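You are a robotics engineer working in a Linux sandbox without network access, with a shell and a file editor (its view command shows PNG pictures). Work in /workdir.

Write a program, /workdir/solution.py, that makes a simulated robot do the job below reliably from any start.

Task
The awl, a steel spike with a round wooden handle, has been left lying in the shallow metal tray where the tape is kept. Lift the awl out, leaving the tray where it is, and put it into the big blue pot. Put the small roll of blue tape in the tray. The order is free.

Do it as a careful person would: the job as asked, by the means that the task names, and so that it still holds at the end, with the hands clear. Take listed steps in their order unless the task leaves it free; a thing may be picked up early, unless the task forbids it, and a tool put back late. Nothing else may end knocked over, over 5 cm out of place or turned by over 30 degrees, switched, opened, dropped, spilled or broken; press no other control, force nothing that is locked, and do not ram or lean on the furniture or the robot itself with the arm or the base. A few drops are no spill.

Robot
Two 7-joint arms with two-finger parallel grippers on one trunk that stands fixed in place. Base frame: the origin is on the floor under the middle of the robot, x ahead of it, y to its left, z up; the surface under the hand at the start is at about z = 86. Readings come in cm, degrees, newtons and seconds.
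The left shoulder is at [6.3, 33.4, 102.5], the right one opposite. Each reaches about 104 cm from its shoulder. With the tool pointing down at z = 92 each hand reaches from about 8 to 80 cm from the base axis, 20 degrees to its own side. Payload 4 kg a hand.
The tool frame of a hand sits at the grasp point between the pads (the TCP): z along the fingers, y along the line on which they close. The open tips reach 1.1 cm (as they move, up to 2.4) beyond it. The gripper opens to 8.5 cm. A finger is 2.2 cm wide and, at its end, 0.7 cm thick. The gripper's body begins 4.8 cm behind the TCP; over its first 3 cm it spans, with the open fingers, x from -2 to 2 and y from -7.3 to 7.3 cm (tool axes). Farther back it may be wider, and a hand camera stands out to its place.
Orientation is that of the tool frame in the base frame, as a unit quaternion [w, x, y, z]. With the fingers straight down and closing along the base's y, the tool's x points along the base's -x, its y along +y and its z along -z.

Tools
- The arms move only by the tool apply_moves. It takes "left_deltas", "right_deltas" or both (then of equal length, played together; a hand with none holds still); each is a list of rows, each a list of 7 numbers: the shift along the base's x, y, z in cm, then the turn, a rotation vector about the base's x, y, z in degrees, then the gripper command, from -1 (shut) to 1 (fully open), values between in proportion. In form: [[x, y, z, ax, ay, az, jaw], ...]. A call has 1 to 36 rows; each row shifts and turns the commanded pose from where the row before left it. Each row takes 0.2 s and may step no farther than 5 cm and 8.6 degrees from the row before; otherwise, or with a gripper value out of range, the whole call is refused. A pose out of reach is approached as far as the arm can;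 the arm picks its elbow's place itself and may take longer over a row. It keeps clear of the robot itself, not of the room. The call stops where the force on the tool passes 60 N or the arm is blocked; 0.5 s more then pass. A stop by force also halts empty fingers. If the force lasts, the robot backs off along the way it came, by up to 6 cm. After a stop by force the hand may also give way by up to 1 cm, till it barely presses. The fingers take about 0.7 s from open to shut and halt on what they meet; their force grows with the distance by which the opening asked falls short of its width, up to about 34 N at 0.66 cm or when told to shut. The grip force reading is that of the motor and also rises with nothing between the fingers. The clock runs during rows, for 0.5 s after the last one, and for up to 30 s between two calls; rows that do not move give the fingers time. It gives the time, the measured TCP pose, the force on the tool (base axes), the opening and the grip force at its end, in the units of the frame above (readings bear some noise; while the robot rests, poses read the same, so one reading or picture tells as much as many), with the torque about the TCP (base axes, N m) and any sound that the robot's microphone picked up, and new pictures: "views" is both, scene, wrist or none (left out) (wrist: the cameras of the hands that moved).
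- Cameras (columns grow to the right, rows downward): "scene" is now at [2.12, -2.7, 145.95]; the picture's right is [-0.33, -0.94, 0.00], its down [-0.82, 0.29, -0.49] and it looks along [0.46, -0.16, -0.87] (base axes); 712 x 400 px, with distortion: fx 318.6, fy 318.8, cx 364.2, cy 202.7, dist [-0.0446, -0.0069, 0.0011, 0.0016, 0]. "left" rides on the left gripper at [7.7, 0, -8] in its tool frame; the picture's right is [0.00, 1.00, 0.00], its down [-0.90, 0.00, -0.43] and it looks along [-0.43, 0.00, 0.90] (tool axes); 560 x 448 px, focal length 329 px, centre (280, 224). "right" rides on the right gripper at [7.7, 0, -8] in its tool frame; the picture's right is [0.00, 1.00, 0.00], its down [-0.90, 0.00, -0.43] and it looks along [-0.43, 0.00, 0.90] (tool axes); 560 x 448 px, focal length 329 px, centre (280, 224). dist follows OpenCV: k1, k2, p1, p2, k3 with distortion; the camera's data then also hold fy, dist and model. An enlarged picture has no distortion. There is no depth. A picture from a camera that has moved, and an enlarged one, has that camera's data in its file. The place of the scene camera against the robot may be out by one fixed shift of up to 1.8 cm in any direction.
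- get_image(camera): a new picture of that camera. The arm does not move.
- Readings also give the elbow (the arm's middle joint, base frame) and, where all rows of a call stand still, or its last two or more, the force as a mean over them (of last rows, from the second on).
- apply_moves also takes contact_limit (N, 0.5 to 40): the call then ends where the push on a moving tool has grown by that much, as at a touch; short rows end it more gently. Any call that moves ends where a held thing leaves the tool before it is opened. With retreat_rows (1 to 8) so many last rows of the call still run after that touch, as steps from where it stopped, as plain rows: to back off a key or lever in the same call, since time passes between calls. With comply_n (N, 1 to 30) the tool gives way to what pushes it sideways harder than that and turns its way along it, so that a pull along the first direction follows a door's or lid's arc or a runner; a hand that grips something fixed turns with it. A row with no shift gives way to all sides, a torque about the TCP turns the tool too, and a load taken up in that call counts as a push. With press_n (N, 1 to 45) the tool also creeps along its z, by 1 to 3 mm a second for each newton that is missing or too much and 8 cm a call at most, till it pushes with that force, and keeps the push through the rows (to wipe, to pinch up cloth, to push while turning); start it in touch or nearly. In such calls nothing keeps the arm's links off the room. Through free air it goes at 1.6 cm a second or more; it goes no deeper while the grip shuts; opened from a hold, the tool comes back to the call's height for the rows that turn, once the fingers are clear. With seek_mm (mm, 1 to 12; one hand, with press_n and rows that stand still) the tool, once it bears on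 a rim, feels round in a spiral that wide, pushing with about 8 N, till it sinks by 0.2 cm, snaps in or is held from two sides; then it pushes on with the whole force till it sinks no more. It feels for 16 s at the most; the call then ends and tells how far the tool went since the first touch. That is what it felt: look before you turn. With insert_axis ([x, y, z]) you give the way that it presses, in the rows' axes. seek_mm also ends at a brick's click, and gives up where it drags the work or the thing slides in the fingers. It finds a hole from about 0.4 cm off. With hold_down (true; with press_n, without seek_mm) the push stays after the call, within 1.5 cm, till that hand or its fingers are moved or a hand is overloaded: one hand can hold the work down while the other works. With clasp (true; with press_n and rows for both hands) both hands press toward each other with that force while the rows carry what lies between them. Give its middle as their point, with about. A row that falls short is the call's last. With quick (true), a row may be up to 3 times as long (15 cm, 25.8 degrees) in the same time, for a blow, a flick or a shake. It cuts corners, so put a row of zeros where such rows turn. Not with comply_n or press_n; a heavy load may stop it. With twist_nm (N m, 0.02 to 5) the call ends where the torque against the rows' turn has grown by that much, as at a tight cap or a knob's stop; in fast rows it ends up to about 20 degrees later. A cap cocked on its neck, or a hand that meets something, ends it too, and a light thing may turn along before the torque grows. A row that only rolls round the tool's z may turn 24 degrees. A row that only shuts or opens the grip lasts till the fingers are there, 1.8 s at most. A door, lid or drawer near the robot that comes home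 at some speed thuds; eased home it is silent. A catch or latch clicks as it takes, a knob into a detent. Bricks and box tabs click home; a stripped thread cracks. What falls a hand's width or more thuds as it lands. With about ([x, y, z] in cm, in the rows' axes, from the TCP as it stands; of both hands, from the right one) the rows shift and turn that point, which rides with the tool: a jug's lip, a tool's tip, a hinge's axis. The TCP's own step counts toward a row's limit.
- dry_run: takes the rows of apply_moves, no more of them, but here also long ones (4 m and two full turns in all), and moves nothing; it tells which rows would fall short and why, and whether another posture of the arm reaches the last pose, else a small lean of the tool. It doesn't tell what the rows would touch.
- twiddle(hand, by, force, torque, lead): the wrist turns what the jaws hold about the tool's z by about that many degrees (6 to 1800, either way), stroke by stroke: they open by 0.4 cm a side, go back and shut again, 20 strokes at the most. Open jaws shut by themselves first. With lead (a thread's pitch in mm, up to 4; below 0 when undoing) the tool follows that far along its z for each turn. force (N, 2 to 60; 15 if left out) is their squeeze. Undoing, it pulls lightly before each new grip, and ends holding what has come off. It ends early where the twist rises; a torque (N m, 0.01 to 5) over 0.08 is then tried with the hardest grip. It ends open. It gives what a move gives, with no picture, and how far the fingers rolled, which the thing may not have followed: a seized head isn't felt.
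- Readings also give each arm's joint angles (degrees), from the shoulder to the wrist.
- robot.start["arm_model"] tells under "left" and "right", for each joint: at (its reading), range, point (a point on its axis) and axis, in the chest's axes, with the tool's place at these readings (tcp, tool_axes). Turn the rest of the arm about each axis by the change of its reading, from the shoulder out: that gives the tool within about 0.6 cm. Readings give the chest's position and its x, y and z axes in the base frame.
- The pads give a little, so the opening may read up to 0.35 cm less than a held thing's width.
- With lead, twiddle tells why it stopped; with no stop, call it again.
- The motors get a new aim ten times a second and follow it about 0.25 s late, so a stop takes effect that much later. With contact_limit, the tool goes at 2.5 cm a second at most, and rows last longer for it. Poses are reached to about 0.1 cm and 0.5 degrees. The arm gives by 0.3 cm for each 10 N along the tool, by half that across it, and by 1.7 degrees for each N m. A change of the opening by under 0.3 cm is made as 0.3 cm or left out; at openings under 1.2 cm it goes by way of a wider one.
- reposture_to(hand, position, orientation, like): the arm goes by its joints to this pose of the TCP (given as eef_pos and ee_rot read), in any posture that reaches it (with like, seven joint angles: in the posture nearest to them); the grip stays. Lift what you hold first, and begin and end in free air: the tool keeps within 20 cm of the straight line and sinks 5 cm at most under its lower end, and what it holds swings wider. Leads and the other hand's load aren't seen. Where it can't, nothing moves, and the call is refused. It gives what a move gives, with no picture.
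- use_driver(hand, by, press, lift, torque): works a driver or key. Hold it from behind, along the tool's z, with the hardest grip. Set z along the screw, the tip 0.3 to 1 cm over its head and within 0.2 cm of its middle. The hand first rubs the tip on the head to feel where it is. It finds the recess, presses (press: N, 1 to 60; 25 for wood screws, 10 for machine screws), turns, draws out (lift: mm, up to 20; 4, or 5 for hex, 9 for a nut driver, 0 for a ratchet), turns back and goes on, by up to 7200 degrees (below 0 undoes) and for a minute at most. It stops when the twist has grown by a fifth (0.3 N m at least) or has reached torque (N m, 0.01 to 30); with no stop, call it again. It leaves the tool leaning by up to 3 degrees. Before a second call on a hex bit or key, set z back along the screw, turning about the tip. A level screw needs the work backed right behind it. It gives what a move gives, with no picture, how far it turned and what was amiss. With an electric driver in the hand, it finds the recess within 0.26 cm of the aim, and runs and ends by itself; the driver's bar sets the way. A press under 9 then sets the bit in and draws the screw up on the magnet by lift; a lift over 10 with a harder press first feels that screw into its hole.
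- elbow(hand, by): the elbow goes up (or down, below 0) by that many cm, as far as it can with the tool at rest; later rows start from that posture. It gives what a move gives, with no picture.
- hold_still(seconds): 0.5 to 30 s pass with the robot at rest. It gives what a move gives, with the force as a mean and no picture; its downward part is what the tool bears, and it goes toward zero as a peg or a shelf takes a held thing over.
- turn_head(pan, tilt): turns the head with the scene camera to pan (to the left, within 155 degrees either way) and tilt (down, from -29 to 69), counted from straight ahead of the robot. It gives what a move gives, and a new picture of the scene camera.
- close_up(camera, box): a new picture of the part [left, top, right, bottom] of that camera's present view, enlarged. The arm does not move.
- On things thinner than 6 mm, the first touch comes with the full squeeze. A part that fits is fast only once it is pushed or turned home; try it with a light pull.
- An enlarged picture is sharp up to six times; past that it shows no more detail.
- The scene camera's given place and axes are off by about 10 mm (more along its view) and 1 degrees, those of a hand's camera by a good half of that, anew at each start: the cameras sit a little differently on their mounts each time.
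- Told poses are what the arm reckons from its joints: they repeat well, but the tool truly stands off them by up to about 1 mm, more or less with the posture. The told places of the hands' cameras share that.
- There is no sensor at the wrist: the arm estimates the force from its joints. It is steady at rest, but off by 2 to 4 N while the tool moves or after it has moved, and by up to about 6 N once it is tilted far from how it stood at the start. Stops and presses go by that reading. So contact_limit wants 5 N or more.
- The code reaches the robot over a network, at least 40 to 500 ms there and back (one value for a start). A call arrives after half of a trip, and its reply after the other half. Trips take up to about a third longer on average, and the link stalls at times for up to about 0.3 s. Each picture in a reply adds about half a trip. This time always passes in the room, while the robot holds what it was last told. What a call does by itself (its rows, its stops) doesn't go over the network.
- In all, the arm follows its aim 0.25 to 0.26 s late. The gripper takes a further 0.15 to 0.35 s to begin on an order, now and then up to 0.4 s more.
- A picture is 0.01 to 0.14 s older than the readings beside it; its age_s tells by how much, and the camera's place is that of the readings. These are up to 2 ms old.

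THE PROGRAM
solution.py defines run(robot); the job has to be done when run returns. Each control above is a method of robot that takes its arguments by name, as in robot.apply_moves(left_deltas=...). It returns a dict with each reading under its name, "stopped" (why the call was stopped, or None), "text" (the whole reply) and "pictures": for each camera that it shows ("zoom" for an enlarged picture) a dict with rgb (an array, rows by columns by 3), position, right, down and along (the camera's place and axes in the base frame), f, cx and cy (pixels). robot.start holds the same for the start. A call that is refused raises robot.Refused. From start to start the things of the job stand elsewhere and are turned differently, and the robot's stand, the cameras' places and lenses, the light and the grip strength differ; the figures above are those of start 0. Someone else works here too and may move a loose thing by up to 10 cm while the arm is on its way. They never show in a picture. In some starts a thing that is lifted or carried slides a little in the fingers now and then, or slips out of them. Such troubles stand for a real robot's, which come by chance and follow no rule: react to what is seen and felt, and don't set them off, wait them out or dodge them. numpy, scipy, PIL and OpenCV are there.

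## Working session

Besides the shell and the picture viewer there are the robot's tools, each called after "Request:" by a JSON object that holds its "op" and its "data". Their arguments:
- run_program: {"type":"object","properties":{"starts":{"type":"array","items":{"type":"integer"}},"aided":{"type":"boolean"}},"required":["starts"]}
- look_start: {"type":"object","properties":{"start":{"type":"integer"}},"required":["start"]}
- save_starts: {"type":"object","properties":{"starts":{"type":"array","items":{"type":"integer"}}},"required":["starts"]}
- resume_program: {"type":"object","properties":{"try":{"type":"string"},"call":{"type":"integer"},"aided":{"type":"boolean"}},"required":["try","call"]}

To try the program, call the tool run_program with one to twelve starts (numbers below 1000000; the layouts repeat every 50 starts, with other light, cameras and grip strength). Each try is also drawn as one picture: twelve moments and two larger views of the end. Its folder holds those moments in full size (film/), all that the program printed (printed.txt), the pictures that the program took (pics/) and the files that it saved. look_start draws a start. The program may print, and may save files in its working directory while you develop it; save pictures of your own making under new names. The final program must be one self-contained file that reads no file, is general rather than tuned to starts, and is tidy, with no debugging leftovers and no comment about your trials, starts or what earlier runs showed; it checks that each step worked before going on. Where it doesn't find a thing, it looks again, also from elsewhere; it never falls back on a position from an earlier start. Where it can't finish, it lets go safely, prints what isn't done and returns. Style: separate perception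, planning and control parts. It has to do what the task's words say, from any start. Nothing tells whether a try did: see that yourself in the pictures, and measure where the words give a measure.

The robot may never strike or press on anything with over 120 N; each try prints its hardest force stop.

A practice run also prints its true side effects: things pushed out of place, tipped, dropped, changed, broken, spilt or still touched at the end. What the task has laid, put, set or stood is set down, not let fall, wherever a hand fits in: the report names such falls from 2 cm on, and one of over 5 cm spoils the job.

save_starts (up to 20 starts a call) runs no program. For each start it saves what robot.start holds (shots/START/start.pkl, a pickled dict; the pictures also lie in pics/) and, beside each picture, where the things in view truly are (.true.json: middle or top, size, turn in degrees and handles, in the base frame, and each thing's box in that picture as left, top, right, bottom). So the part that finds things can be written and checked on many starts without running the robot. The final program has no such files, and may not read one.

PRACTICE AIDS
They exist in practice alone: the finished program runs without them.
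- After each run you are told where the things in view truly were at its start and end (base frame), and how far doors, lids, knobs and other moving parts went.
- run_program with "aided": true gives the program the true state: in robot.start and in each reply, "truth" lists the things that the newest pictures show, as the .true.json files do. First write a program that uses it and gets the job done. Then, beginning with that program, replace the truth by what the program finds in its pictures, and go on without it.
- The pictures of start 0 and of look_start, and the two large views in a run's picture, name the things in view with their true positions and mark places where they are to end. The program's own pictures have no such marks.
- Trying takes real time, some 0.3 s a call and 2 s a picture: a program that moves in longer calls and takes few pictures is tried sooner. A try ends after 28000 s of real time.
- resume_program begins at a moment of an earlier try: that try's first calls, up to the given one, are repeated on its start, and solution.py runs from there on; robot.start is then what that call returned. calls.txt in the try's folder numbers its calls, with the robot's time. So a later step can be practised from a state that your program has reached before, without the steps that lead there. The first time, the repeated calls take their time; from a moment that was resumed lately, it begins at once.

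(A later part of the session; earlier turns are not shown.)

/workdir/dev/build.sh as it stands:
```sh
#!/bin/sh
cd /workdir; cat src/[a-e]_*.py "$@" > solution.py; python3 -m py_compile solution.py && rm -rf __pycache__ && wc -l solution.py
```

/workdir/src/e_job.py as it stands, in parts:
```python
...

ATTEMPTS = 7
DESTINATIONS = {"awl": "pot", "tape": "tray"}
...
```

Request:
{"op": "run_program", "data": {"starts": [70,79,101,102,103,104,105,106,107,108,109,110], "aided": true}}

```text
start 70: the program ran to its end; ended at 114 s after 78 calls; force stops 0; side effects: none; picture: runs/015_start70/film.png
truly, at the start (base frame, cm): awl middle [34.6, 2.0, 88.1], turned -91.0 degrees; slop pot middle [34.2, -18.9, 91.0], turned -90.0 degrees; insulating tape middle [28.8, 24.6, 86.9], turned -147.0 degrees; scrap tray top [34.0, 5.0, 86.4], turned -90.0 degrees; wire brush middle [49.6, -2.0, 87.8], turned -87.0 degrees; scrap tray middle [34.0, 5.0, 87.1], turned -90.0 degrees; mixing cup middle [57.0, -36.0, 89.0], turned -90.0 degrees; blue mop brush middle [66.4, 1.0, 86.8], turned -86.0 degrees; wash pot middle [70.0, -35.0, 88.3], turned -90.0 degrees; rinse tin middle [77.2, -16.5, 90.1], turned -90.0 degrees; stirring stick middle [54.0, -46.0, 86.1], turned -15.0 degrees; sponge middle [65.0, 19.0, 87.6]; middle bench drawer middle [40.1, -1.0, 73.9], slid to 0.0 (shut 0.0, open 33.0)
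truly, at the end (base frame, cm): awl middle [34.1, -18.8, 91.2], turned -72.0 degrees; slop pot middle [34.2, -18.9, 91.0], turned -90.0 degrees; insulating tape middle [34.0, 5.0, 87.3], turned -26.0 degrees; scrap tray top [34.0, 5.0, 86.4], turned -90.0 degrees; foam offcut middle [46.0, 61.0, 86.5], turned -90.0 degrees; foam offcut middle [50.0, 56.9, 86.5], turned -90.0 degrees; stirring stick middle [54.0, -46.0, 86.1], turned -15.0 degrees; mixing cup middle [57.0, -36.0, 89.0], turned -90.0 degrees; water jug middle [57.0, -62.0, 93.2], turned 10.0 degrees; foam offcut middle [50.0, 65.0, 86.5], turned -90.0 degrees; sand pot middle [61.5, 42.5, 89.0], turned -90.0 degrees; left bench drawer middle [40.1, 47.7, 73.9], slid to 0.0 (shut 0.0, open 33.0); right bench drawer middle [40.1, -49.7, 73.9], slid to 0.0 (shut 0.0, open 33.0)
truly, parts that move: middle bench drawer slides from 0 (shut) to 330 (open) mm: 0 at the start, 0 to 0 on the way, 0 at the end; left bench drawer slides from 0 (shut) to 330 (open) mm: 0 at the start, 0 to 0 on the way, 0 at the end; right bench drawer slides from 0 (shut) to 330 (open) mm: 0 at the start, 0 to 0 on the way, 0 at the end
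Done: the awl is in the pot and the tape lies in the tray.

start 79: the program ran to its end; ended at 126 s after 87 calls; force stops 0; side effects: none; picture: runs/015_start79/film.png
truly, at the start (base frame, cm): awl middle [39.6, 7.0, 88.1], turned -91.0 degrees; slop pot middle [42.3, -27.5, 91.0], turned 113.0 degrees; insulating tape middle [45.6, 29.2, 86.9], turned -33.0 degrees; scrap tray top [39.0, 10.0, 86.4], turned -90.0 degrees; scrap tray middle [39.0, 10.0, 87.1], turned -90.0 degrees; wire brush middle [54.6, 3.0, 87.8], turned -87.0 degrees; mixing cup middle [62.0, -31.0, 89.0], turned -90.0 degrees; middle bench drawer middle [45.1, 4.0, 73.9], slid to 0.0 (shut 0.0, open 33.0)
truly, at the end (base frame, cm): awl middle [42.4, -27.3, 91.2], turned -91.0 degrees; slop pot middle [42.3, -27.5, 91.0], turned 113.0 degrees; insulating tape middle [38.9, 10.0, 87.3], turned -48.0 degrees; scrap tray top [39.0, 10.0, 86.4], turned -90.0 degrees; water jug middle [62.0, -57.0, 93.2], turned 10.0 degrees; stirring stick middle [59.0, -41.0, 86.1], turned -15.0 degrees; foam offcut middle [51.0, 66.0, 86.5], turned -90.0 degrees; foam offcut middle [55.0, 61.9, 86.5], turned -90.0 degrees; right bench drawer middle [45.1, -44.7, 73.9], slid to 0.0 (shut 0.0, open 33.0); mixing cup middle [62.0, -31.0, 89.0], turned -90.0 degrees; left bench drawer middle [45.1, 52.7, 73.9], slid to 0.0 (shut 0.0, open 33.0); scrap tray middle [39.0, 10.0, 87.1], turned -90.0 degrees; sand pot middle [66.5, 47.5, 89.0], turned -90.0 degrees
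truly, parts that move: middle bench drawer slides from 0 (shut) to 330 (open) mm: 0 at the start, 0 to 0 on the way, 0 at the end; left bench drawer slides from 0 (shut) to 330 (open) mm: 0 at the start, 0 to 0 on the way, 0 at the end; right bench drawer slides from 0 (shut) to 330 (open) mm: 0 at the start, 0 to 0 on the way, 0 at the end
Done: the awl is in the pot and the tape lies in the tray.

start 101: the program ran to its end; ended at 125 s after 78 calls; force stops 0; side effects: none; picture: runs/015_start101/film.png
truly, at the start (base frame, cm): awl middle [39.6, 2.0, 88.1], turned -91.0 degrees; slop pot middle [38.8, -35.2, 91.0], turned 116.0 degrees; insulating tape middle [35.1, 19.2, 86.9], turned -106.0 degrees; scrap tray top [39.0, 5.0, 86.4], turned -90.0 degrees; scrap tray middle [39.0, 5.0, 87.1], turned -90.0 degrees; wire brush middle [54.6, -2.0, 87.8], turned -87.0 degrees; blue mop brush middle [71.4, 1.0, 86.8], turned -86.0 degrees; sponge middle [70.0, 19.0, 87.6]; middle bench drawer middle [45.1, -1.0, 73.9], slid to 0.0 (shut 0.0, open 33.0)
truly, at the end (base frame, cm): awl middle [38.8, -35.1, 91.1], turned -89.0 degrees; slop pot middle [38.8, -35.2, 91.0], turned 117.0 degrees; insulating tape middle [39.1, 5.0, 87.3], turned -106.0 degrees; scrap tray top [39.0, 5.0, 86.4], turned -90.0 degrees; foam offcut middle [51.0, 61.0, 86.5], turned -90.0 degrees; foam offcut middle [55.0, 56.9, 86.5], turned -90.0 degrees; stirring stick middle [59.0, -46.0, 86.1], turned -15.0 degrees; mixing cup middle [62.0, -36.0, 89.0], turned -90.0 degrees; water jug middle [62.0, -62.0, 93.2], turned 10.0 degrees; foam offcut middle [55.0, 65.0, 86.5], turned -90.0 degrees; left bench drawer middle [45.1, 47.7, 73.9], slid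 to 0.0 (shut 0.0, open 33.0); right bench drawer middle [45.1, -49.7, 73.9], slid to 0.0 (shut 0.0, open 33.0); sand pot middle [66.5, 42.5, 89.0], turned -90.0 degrees
truly, parts that move: middle bench drawer slides from 0 (shut) to 330 (open) mm: 0 at the start, 0 to 0 on the way, 0 at the end; left bench drawer slides from 0 (shut) to 330 (open) mm: 0 at the start, 0 to 0 on the way, 0 at the end; right bench drawer slides from 0 (shut) to 330 (open) mm: 0 at the start, 0 to 0 on the way, 0 at the end
Done: the awl is in the pot and the tape lies in the tray.

start 102: the program ran to its end; ended at 132 s after 84 calls; force stops 0; side effects: none; picture: runs/015_start102/film.png
truly, at the start (base frame, cm): awl middle [39.6, 7.0, 88.1], turned -91.0 degrees; slop pot middle [42.1, -22.9, 91.0], turned -99.0 degrees; insulating tape middle [38.7, 22.5, 86.9], turned -159.0 degrees; scrap tray top [39.0, 10.0, 86.4], turned -90.0 degrees; scrap tray middle [39.0, 10.0, 87.1], turned -90.0 degrees; wire brush middle [54.6, 3.0, 87.8], turned -87.0 degrees; mixing cup middle [62.0, -31.0, 89.0], turned -90.0 degrees; stirring stick middle [59.0, -41.0, 86.1], turned -15.0 degrees; wash pot middle [75.0, -30.0, 88.3], turned -90.0 degrees
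truly, at the end (base frame, cm): awl middle [42.1, -22.8, 91.2], turned -90.0 degrees; slop pot middle [42.1, -22.9, 91.0], turned -98.0 degrees; insulating tape middle [38.9, 10.0, 87.3], turned -134.0 degrees; scrap tray top [38.9, 10.0, 86.4], turned -90.0 degrees; water jug middle [62.0, -57.0, 93.2], turned 10.0 degrees; stirring stick middle [59.0, -41.0, 86.1], turned -15.0 degrees; foam offcut middle [51.0, 66.0, 86.5], turned -90.0 degrees; foam offcut middle [55.0, 61.9, 86.5], turned -90.0 degrees; right bench drawer middle [45.1, -44.7, 73.9], slid to 0.0 (shut 0.0, open 33.0); mixing cup middle [62.0, -31.0, 89.0], turned -90.0 degrees; left bench drawer middle [45.1, 52.7, 73.9], slid to 0.0 (shut 0.0, open 33.0); scrap tray middle [38.9, 10.0, 87.1], turned -90.0 degrees; sand pot middle [66.5, 47.5, 89.0], turned -90.0 degrees
truly, parts that move: middle bench drawer slides from 0 (shut) to 330 (open) mm: 0 at the start, 0 to 0 on the way, 0 at the end; left bench drawer slides from 0 (shut) to 330 (open) mm: 0 at the start, 0 to 0 on the way, 0 at the end; right bench drawer slides from 0 (shut) to 330 (open) mm: 0 at the start, 0 to 0 on the way, 0 at the end
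Done: the awl is in the pot and the tape lies in the tray.

start 103: the program ran to its end; ended at 214 s after 162 calls; force stops 0; side effects: none; picture: runs/015_start103/film.png
truly, at the start (base frame, cm): awl middle [44.6, 7.0, 88.1], turned -91.0 degrees; slop pot middle [46.6, -33.0, 91.0], turned -169.0 degrees; insulating tape middle [57.8, 39.5, 86.9], turned -125.0 degrees; scrap tray top [44.0, 10.0, 86.4], turned -90.0 degrees; scrap tray middle [44.0, 10.0, 87.1], turned -90.0 degrees; wire brush middle [59.6, 3.0, 87.8], turned -87.0 degrees; middle bench drawer middle [50.1, 4.0, 73.9], slid to 0.0 (shut 0.0, open 33.0)
truly, at the end (base frame, cm): awl middle [46.6, -32.9, 91.1], turned -116.0 degrees; slop pot middle [46.5, -33.0, 91.0], turned -167.0 degrees; insulating tape middle [44.0, 10.0, 87.3], turned -124.0 degrees; scrap tray top [44.0, 10.0, 86.4], turned -90.0 degrees; foam offcut middle [56.0, 66.0, 86.5], turned -90.0 degrees; water jug middle [67.0, -57.0, 93.2], turned 10.0 degrees; stirring stick middle [64.0, -41.0, 86.1], turned -15.0 degrees; foam offcut middle [60.0, 61.9, 86.5], turned -90.0 degrees; right bench drawer middle [50.1, -44.7, 73.9], slid to 0.0 (shut 0.0, open 33.0)
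truly, parts that move: middle bench drawer slides from 0 (shut) to 330 (open) mm: 0 at the start, 0 to 0 on the way, 0 at the end; right bench drawer slides from 0 (shut) to 330 (open) mm: 0 at the start, 0 to 0 on the way, 0 at the end; left bench drawer slides from 0 (shut) to 330 (open) mm: 0 at the start, 0 to 0 on the way, 0 at the end
Trying again: the awl slipped out of the fingers.
Trying again: the awl slipped out of the fingers.
Trying again: the awl slipped out of the fingers.
Trying again: the awl slipped out of the fingers.
Done: the awl is in the pot and the tape lies in the tray.

start 104: the program ran to its end; ended at 105 s after 78 calls; force stops 0; side effects: none; picture: runs/015_start104/film.png
truly, at the start (base frame, cm): awl middle [44.6, 2.0, 88.1], turned -91.0 degrees; slop pot middle [46.1, -30.4, 91.0], turned 177.0 degrees; insulating tape middle [32.3, 20.0, 86.9], turned -3.0 degrees; scrap tray top [44.0, 5.0, 86.4], turned -90.0 degrees; scrap tray middle [44.0, 5.0, 87.1], turned -90.0 degrees; wire brush middle [59.6, -2.0, 87.8], turned -87.0 degrees; mixing cup middle [67.0, -36.0, 89.0], turned -90.0 degrees; stirring stick middle [64.0, -46.0, 86.1], turned -15.0 degrees
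truly, at the end (base frame, cm): awl middle [46.1, -30.3, 91.2], turned -89.0 degrees; slop pot middle [46.1, -30.4, 91.0], turned 177.0 degrees; insulating tape middle [44.0, 5.0, 87.3], turned -3.0 degrees; scrap tray top [44.0, 5.0, 86.4], turned -90.0 degrees; foam offcut middle [56.0, 61.0, 86.5], turned -90.0 degrees; foam offcut middle [60.0, 56.9, 86.5], turned -90.0 degrees; stirring stick middle [64.0, -46.0, 86.1], turned -15.0 degrees; left bench drawer middle [50.1, 47.7, 73.9], slid to 0.0 (shut 0.0, open 33.0)
truly, parts that move: left bench drawer slides from 0 (shut) to 330 (open) mm: 0 at the start, 0 to 0 on the way, 0 at the end; right bench drawer slides from 0 (shut) to 330 (open) mm: 0 at the start, 0 to 0 on the way, 0 at the end; middle bench drawer slides from 0 (shut) to 330 (open) mm: 0 at the start, 0 to 0 on the way, 0 at the end
Done: the awl is in the pot and the tape lies in the tray.

start 105: the program ran to its end; ended at 120 s after 78 calls; force stops 0; side effects: none; picture: runs/015_start105/film.png
truly, at the start (base frame, cm): awl middle [39.6, -3.0, 88.1], turned -91.0 degrees; slop pot middle [39.8, -33.9, 91.0], turned -161.0 degrees; insulating tape middle [34.9, 12.2, 86.9], turned -165.0 degrees; scrap tray top [39.0, 0.0, 86.4], turned -90.0 degrees; scrap tray middle [39.0, 0.0, 87.1], turned -90.0 degrees; wire brush middle [54.6, -7.0, 87.8], turned -87.0 degrees; sponge middle [70.0, 14.0, 87.6]; blue mop brush middle [71.4, -4.0, 86.8], turned -86.0 degrees; middle bench drawer middle [45.1, -6.0, 73.9], slid to 0.0 (shut 0.0, open 33.0); mixing cup middle [62.0, -41.0, 89.0], turned -90.0 degrees
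truly, at the end (base frame, cm): awl middle [39.6, -33.9, 91.2], turned -88.0 degrees; slop pot middle [39.8, -34.0, 91.0], turned -161.0 degrees; insulating tape middle [39.0, -0.1, 87.3], turned -120.0 degrees; scrap tray top [39.0, 0.0, 86.4], turned -90.0 degrees; foam offcut middle [51.0, 56.0, 86.5], turned -90.0 degrees; foam offcut middle [55.0, 51.9, 86.5], turned -90.0 degrees; foam offcut middle [55.0, 60.0, 86.5], turned -90.0 degrees; stirring stick middle [59.0, -51.0, 86.1], turned -15.0 degrees; mixing cup middle [62.0, -41.0, 89.0], turned -90.0 degrees; left bench drawer middle [45.1, 42.7, 73.9], slid to 0.0 (shut 0.0, open 33.0); right bench drawer middle [45.1, -54.7, 73.9], slid to 0.0 (shut 0.0, open 33.0); water jug middle [62.0, -67.0, 93.2], turned 10.0 degrees; sand pot middle [66.5, 37.5, 89.0], turned -90.0 degrees
truly, parts that move: middle bench drawer slides from 0 (shut) to 330 (open) mm: 0 at the start, 0 to 0 on the way, 0 at the end; left bench drawer slides from 0 (shut) to 330 (open) mm: 0 at the start, 0 to 0 on the way, 0 at the end; right bench drawer slides from 0 (shut) to 330 (open) mm: 0 at the start, 0 to 0 on the way, 0 at the end
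Done: the awl is in the pot and the tape lies in the tray.

start 106: the program ran to its end; ended at 241 s after 178 calls; force stops 0; side effects: none; picture: runs/015_start106/film.png
truly, at the start (base frame, cm): awl middle [44.6, 2.0, 88.1], turned -91.0 degrees; slop pot middle [43.4, -16.6, 91.0], turned 23.0 degrees; insulating tape middle [40.0, 35.3, 86.9], turned 50.0 degrees; scrap tray top [44.0, 5.0, 86.4], turned -90.0 degrees; scrap tray middle [44.0, 5.0, 87.1], turned -90.0 degrees; wire brush middle [59.6, -2.0, 87.8], turned -87.0 degrees; middle bench drawer middle [50.1, -1.0, 73.9], slid to 0.0 (shut 0.0, open 33.0)
truly, at the end (base frame, cm): awl middle [43.4, -16.5, 91.2], turned -89.0 degrees; slop pot middle [43.4, -16.6, 91.0], turned 23.0 degrees; insulating tape middle [44.0, 5.0, 87.3], turned 125.0 degrees; scrap tray top [44.0, 5.0, 86.4], turned -90.0 degrees; foam offcut middle [56.0, 61.0, 86.5], turned -90.0 degrees; foam offcut middle [60.0, 56.9, 86.5], turned -90.0 degrees; stirring stick middle [64.0, -46.0, 86.1], turned -15.0 degrees; left bench drawer middle [50.1, 47.7, 73.9], slid to 0.0 (shut 0.0, open 33.0)
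truly, parts that move: middle bench drawer slides from 0 (shut) to 330 (open) mm: 0 at the start, 0 to 0 on the way, 0 at the end; left bench drawer slides from 0 (shut) to 330 (open) mm: 0 at the start, 0 to 0 on the way, 0 at the end; right bench drawer slides from 0 (shut) to 330 (open) mm: 0 at the start, 0 to 0 on the way, 0 at the end
Trying again: the awl slipped out of the fingers.
Trying again: the awl slipped out of the fingers.
Trying again: the awl had to be laid down for a better grip.
Trying again: the tape slipped out of the fingers.
Done: the awl is in the pot and the tape lies in the tray.

start 107: the program ran to its end; ended at 126 s after 87 calls; force stops 0; side effects: none; picture: runs/015_start107/film.png
truly, at the start (base frame, cm): awl middle [44.6, 2.0, 88.1], turned -91.0 degrees; slop pot middle [37.6, -27.3, 91.0], turned -129.0 degrees; insulating tape middle [43.6, 37.8, 86.9], turned -166.0 degrees; scrap tray top [44.0, 5.0, 86.4], turned -90.0 degrees; scrap tray middle [44.0, 5.0, 87.1], turned -90.0 degrees
truly, at the end (base frame, cm): awl middle [37.6, -27.3, 91.2], turned -90.0 degrees; slop pot middle [37.6, -27.4, 91.0], turned -129.0 degrees; insulating tape middle [43.8, 5.0, 87.3], turned -121.0 degrees; scrap tray top [44.0, 5.0, 86.4], turned -90.0 degrees; foam offcut middle [56.0, 61.0, 86.5], turned -90.0 degrees; foam offcut middle [60.0, 56.9, 86.5], turned -90.0 degrees; stirring stick middle [64.0, -46.0, 86.1], turned -15.0 degrees; left bench drawer middle [50.1, 47.7, 73.9], slid to 0.0 (shut 0.0, open 33.0)
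truly, parts that move: left bench drawer slides from 0 (shut) to 330 (open) mm: 0 at the start, 0 to 0 on the way, 0 at the end; right bench drawer slides from 0 (shut) to 330 (open) mm: 0 at the start, 0 to 0 on the way, 0 at the end; middle bench drawer slides from 0 (shut) to 330 (open) mm: 0 at the start, 0 to 0 on the way, 0 at the end
Done: the awl is in the pot and the tape lies in the tray.

start 108: the program ran to its end; ended at 134 s after 89 calls; force stops 0; side effects: none; picture: runs/015_start108/film.png
truly, at the start (base frame, cm): awl middle [34.6, -3.0, 88.1], turned -91.0 degrees; slop pot middle [24.8, -38.6, 91.0], turned -177.0 degrees; insulating tape middle [26.6, 31.5, 86.9], turned -114.0 degrees; scrap tray top [34.0, 0.0, 86.4], turned -90.0 degrees; scrap tray middle [34.0, 0.0, 87.1], turned -90.0 degrees; wire brush middle [49.6, -7.0, 87.8], turned -87.0 degrees; sponge middle [65.0, 14.0, 87.6]; blue mop brush middle [66.4, -4.0, 86.8], turned -86.0 degrees; mixing cup middle [57.0, -41.0, 89.0], turned -90.0 degrees; middle bench drawer middle [40.1, -6.0, 73.9], slid to 0.0 (shut 0.0, open 33.0); craft mat middle [78.8, 0.3, 86.1], turned -90.0 degrees; green paint brush middle [79.0, -3.1, 86.6], turned -126.0 degrees; stirring stick middle [54.0, -51.0, 86.1], turned -15.0 degrees
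truly, at the end (base frame, cm): awl middle [24.8, -38.5, 91.2], turned -90.0 degrees; slop pot middle [24.8, -38.6, 91.0], turned -177.0 degrees; insulating tape middle [34.0, 0.0, 87.3], turned -126.0 degrees; scrap tray top [34.0, 0.0, 86.4], turned -90.0 degrees; foam offcut middle [46.0, 56.0, 86.5], turned -90.0 degrees; foam offcut middle [50.0, 51.9, 86.5], turned -90.0 degrees; mixing cup middle [57.0, -41.0, 89.0], turned -90.0 degrees; stirring stick middle [54.0, -51.0, 86.1], turned -15.0 degrees; foam offcut middle [50.0, 60.0, 86.5], turned -90.0 degrees; water jug middle [57.0, -67.0, 93.2], turned 10.0 degrees; sand pot middle [61.5, 37.5, 89.0], turned -90.0 degrees; left bench drawer middle [40.1, 42.7, 73.9], slid to 0.0 (shut 0.0, open 33.0); right bench drawer middle [40.1, -54.7, 73.9], slid to 0.0 (shut 0.0, open 33.0)
truly, parts that move: middle bench drawer slides from 0 (shut) to 330 (open) mm: 0 at the start, 0 to 0 on the way, 0 at the end; left bench drawer slides from 0 (shut) to 330 (open) mm: 0 at the start, 0 to 0 on the way, 0 at the end; right bench drawer slides from 0 (shut) to 330 (open) mm: 0 at the start, 0 to 0 on the way, 0 at the end
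Done: the awl is in the pot and the tape lies in the tray.

start 109: the program ran to its end; ended at 110 s after 87 calls; force stops 0; side effects: none; picture: runs/015_start109/film.png
truly, at the start (base frame, cm): awl middle [34.6, -3.0, 88.1], turned -91.0 degrees; slop pot middle [38.2, -21.5, 91.0], turned 73.0 degrees; insulating tape middle [23.9, 21.6, 86.9], turned 33.0 degrees; scrap tray top [34.0, 0.0, 86.4], turned -90.0 degrees; wire brush middle [49.6, -7.0, 87.8], turned -87.0 degrees; scrap tray middle [34.0, 0.0, 87.1], turned -90.0 degrees; mixing cup middle [57.0, -41.0, 89.0], turned -90.0 degrees; blue mop brush middle [66.4, -4.0, 86.8], turned -86.0 degrees; sponge middle [65.0, 14.0, 87.6]; stirring stick middle [54.0, -51.0, 86.1], turned -15.0 degrees; middle bench drawer middle [40.1, -6.0, 73.9], slid to 0.0 (shut 0.0, open 33.0); wash pot middle [70.0, -40.0, 88.3], turned -90.0 degrees; rinse tin middle [77.2, -21.5, 90.1], turned -90.0 degrees
truly, at the end (base frame, cm): awl middle [38.1, -21.4, 91.2], turned -88.0 degrees; slop pot middle [38.2, -21.6, 91.0], turned 73.0 degrees; insulating tape middle [34.0, 0.0, 87.3], turned 17.0 degrees; scrap tray top [34.0, 0.0, 86.4], turned -90.0 degrees; foam offcut middle [46.0, 56.0, 86.5], turned -90.0 degrees; foam offcut middle [50.0, 51.9, 86.5], turned -90.0 degrees; mixing cup middle [57.0, -41.0, 89.0], turned -90.0 degrees; stirring stick middle [54.0, -51.0, 86.1], turned -15.0 degrees; foam offcut middle [50.0, 60.0, 86.5], turned -90.0 degrees; water jug middle [57.0, -67.0, 93.2], turned 10.0 degrees; sand pot middle [61.5, 37.5, 89.0], turned -90.0 degrees; left bench drawer middle [40.1, 42.7, 73.9], slid to 0.0 (shut 0.0, open 33.0); right bench drawer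 middle [40.1, -54.7, 73.9], slid to 0.0 (shut 0.0, open 33.0)
truly, parts that move: middle bench drawer slides from 0 (shut) to 330 (open) mm: 0 at the start, 0 to 0 on the way, 0 at the end; left bench drawer slides from 0 (shut) to 330 (open) mm: 0 at the start, 0 to 0 on the way, 0 at the end; right bench drawer slides from 0 (shut) to 330 (open) mm: 0 at the start, 0 to 0 on the way, 0 at the end
Done: the awl is in the pot and the tape lies in the tray.

start 110: the program ran to its end; ended at 134 s after 97 calls; force stops 0; side effects: none; picture: runs/015_start110/film.png
truly, at the start (base frame, cm): awl middle [39.6, 2.0, 88.1], turned -91.0 degrees; slop pot middle [37.4, -18.4, 91.0], turned -131.0 degrees; insulating tape middle [49.9, 18.1, 86.9], turned -11.0 degrees; scrap tray top [39.0, 5.0, 86.4], turned -90.0 degrees; scrap tray middle [39.0, 5.0, 87.1], turned -90.0 degrees; wire brush middle [54.6, -2.0, 87.8], turned -87.0 degrees; mixing cup middle [62.0, -36.0, 89.0], turned -90.0 degrees; stirring stick middle [59.0, -46.0, 86.1], turned -15.0 degrees
truly, at the end (base frame, cm): awl middle [37.4, -18.3, 91.2], turned -88.0 degrees; slop pot middle [37.4, -18.5, 91.0], turned -131.0 degrees; insulating tape middle [39.0, 4.9, 87.3], turned -31.0 degrees; scrap tray top [39.0, 5.0, 86.4], turned -90.0 degrees; foam offcut middle [51.0, 61.0, 86.5], turned -90.0 degrees; foam offcut middle [55.0, 56.9, 86.5], turned -90.0 degrees; stirring stick middle [59.0, -46.0, 86.1], turned -15.0 degrees; mixing cup middle [62.0, -36.0, 89.0], turned -90.0 degrees; water jug middle [62.0, -62.0, 93.2], turned 10.0 degrees; foam offcut middle [55.0, 65.0, 86.5], turned -90.0 degrees; left bench drawer middle [45.1, 47.7, 73.9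], slid to 0.0 (shut 0.0, open 33.0); right bench drawer middle [45.1, -49.7, 73.9], slid to 0.0 (shut 0.0, open 33.0); sand pot middle [66.5, 42.5, 89.0], turned -90.0 degrees
truly, parts that move: left bench drawer slides from 0 (shut) to 330 (open) mm: 0 at the start, 0 to 0 on the way, 0 at the end; right bench drawer slides from 0 (shut) to 330 (open) mm: 0 at the start, 0 to 0 on the way, 0 at the end; middle bench drawer slides from 0 (shut) to 330 (open) mm: 0 at the start, 0 to 0 on the way, 0 at the end
Trying again: the tape slipped out of the fingers.
Done: the awl is in the pot and the tape lies in the tray.
```

```bash
cd /workdir; python3 dev/sum.py 015 | cut -c1-420; python3 dev/show.py 015_start103 26 125 | grep "set_opening\|STOP\|stopped\|look right \[\|look scene \[\|in hand" | cut -c1-190 | sed 's/\[pot.*//' 
```

```text
015_start70 78 z85.98 pot0.83 tray0.83 tape0.88 awl0.96 | 70:STOP(lower) stopped in row 12 (left hand): the force on the to
015_start79 87 z86.04 pot0.92 tray0.72 tape0.95 awl0.91 | 79:STOP(lower) stopped in row 11 (left hand): the force on the to
015_start101 78 z86.01 pot0.89 tray0.8 tape0.89 awl0.95 | 68:slid tape [0.02, -0.06, -0.49] [0.0, -1.0, 0.0]; 70:STOP(lower) stopped in row 11 (left hand): the force on the to
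015_start102 84 z86.02 pot0.88 tray0.83 tape0.88 awl0.95 | 36:slid awl [0.2, 0.02, -0.22] [0.0, 27.0, 0.0]
015_start103 162 z86.01 pot0.89 tray0.79 tape0.88 awl0.82 | 33:STOP(set_down) stopped in row 1 (right hand): the held thing left; 34:Trying again: the awl slipped out of the fingers.; 55:STOP(set_down) stopped in row 13 (right hand): the held thing lef; 56:Trying again: the awl slipped out of the fingers.; 75:STOP(take) stopped in row 4 (right hand): the held thing left; 76:Trying again: the awl slipped out of the fi
015_start104 78 z86.01 pot0.9 tray0.77 tape0.95 awl0.8 | 
015_start105 78 z85.97 pot0.92 tray0.81 tape0.88 awl0.94 | 
015_start106 178 z85.96 pot0.93 tray0.73 tape0.81 awl0.87 | 33:STOP(set_down) stopped in row 1 (right hand): the held thing left; 34:Trying again: the awl slipped out of the fingers.; 55:STOP(set_down) stopped in row 5 (right hand): the held thing left; 56:Trying again: the awl slipped out of the fingers.; 80:slid awl [0.16, 0.03, 0.48] [-0.0, -3.0, -1.0]; 82:STOP(lower) stopped in row 16 (right hand): the force on t
015_start107 87 z86.03 pot0.93 tray0.79 tape0.91 awl0.94 | 
015_start108 89 z85.98 pot0.9 tray0.83 tape0.93 awl0.93 | 
015_start109 87 z86.06 pot0.91 tray0.82 tape0.94 awl0.92 | 
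015_start110 97 z86.02 pot0.89 tray0.8 tape0.82 awl0.89 | 65:STOP(set_down) stopped in row 8 (left hand): the held thing left ; 66:Trying again: the tape slipped out of the fingers.; 87:slid tape [-0.0, -0.0, -0.04] [-2.0, -6.0, 0.0]; 89:STOP(lower) stopped in row 12 (left hand): the force on the to
27 look right [awl [44.6, 7.0, 88.1] -91.0 11] 
30 apply_mov take>grip>set_opening t40.1 r [44.4 11.5 89.1] w2.57 F[ 0 -1 -1] q[50 53 -6 53 12 84 32] 
33 apply_mov set_down>move t42.2 r [44.4 11.5 93.9] w0.00 F[0 0 0] q[50 51 -6 48 12 91 32] stopped in row 1 (right hand): the held thing left the tool; the commanded pose is now the measured
34 apply_mov set_down>move>set_opening t43.9 r [44.4 11.5 93.9] w2.59 F[0 0 0] q[50 51 -6 48 12 91 32] 
38 look scene [awl [44.2, 5.2, 88.3] -91.0 11]
52 apply_mov take>grip>set_opening t68.3 r [44.3  9.6 89.1] w2.57 F[ 1 -1  0] q[50 52 -6 56 12 84 32] 
55 apply_mov set_down>move t72.8 r [45.3 -7.3 97.6] w0.00 F[-1 -2  3] q[ 13  22 -15  96  -9  56  67] stopped in row 13 (right hand): the held thing left the tool; the commanded pose is now t
56 apply_mov set_down>move>set_opening t74.7 r [45.3 -7.3 97.6] w2.59 F[-1  0  2] q[ 13  22 -15  96  -9  56  67] 
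60 look scene [awl [45.8, -16.3, 86.8] -87.0 12]
74 apply_mov take>grip>set_opening t98.3 r [ 45.5 -12.2  88.6] w2.57 F[ 0 -1  2] q[ 19  29 -12 100   7  51  59] 
75 apply_mov take>move t99.9 r [ 45.5 -12.2  93.4] w0.00 F[ 0 -1  1] q[ 18  26 -13  96   6  59  60] stopped in row 4 (right hand): the held thing left the tool; the commanded pose is now the
76 apply_mov take>move>set_opening t101.5 r [ 45.5 -12.2  93.4] w2.59 F[ 0 -1  1] q[ 18  26 -13  96   6  59  60] 
80 look scene [awl [45.6, -16.9, 86.8] -88.0 21]
94 apply_mov take>grip>set_opening t124.1 r [ 45.4 -12.7  88.5] w2.57 F[-1 -1  2] q[ 16  30 -16 101  10  51  56] 
95 apply_mov take>move t125.8 r [ 45.4 -12.7  93.3] w0.00 F[ 0 -1  2] q[ 15  26 -17  97   8  59  58] stopped in row 4 (right hand): the held thing left the tool; the commanded pose is now th
96 apply_mov take>move>set_opening t127.7 r [ 45.4 -12.7  93.3] w2.59 F[ 0 -2  0] q[ 15  26 -17  96   8  59  58] 
100 look scene [awl [49.7, -19.0, 86.8] -118.0 77]
114 apply_mov take>grip>set_opening t151.2 r [ 51.6 -15.5  88.4] w2.57 F[0 0 3] q[ 13  34 -12  92   8  55  33] 
118 look scene [awl [47.3, -31.7, 105.2] -119.0 82]
       in hand awl ([47.36, -31.64, 105.4], 'shift', [-0.14, -0.06, -0.01], 'turn', [-0.0, 1.0, 1.0], 's0.86 v0.90')
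123 look scene [awl [47.2, -31.9, 95.6] -120.0 82]
125 look scene [awl [47.2, -31.9, 95.7] -120.0 82]
       in hand awl ([47.21, -31.81, 95.8], 'shift', [-0.03, -0.02, 0.03], 'turn', [0.0, 0.0, -1.0], 's0.95 v0.90')
```

View /workdir/runs/015_start106/film.png

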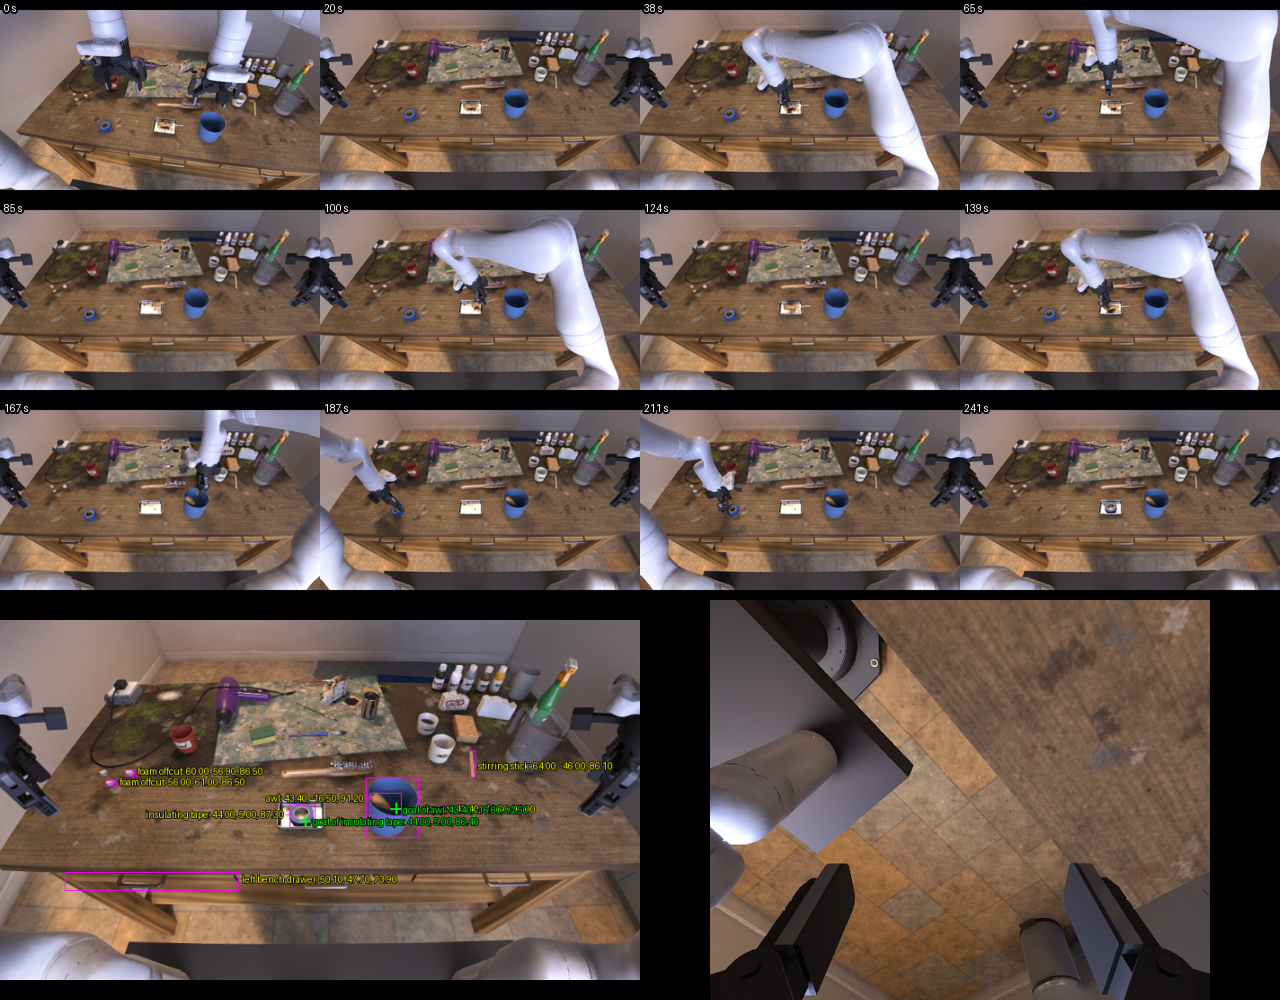

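```bash
cd /workdir && sed -i 's/^ATTEMPTS = 7/ATTEMPTS = 12/' src/e_job.py && dev/build.sh dev/hook.py
```

```text
1439 solution.py
```

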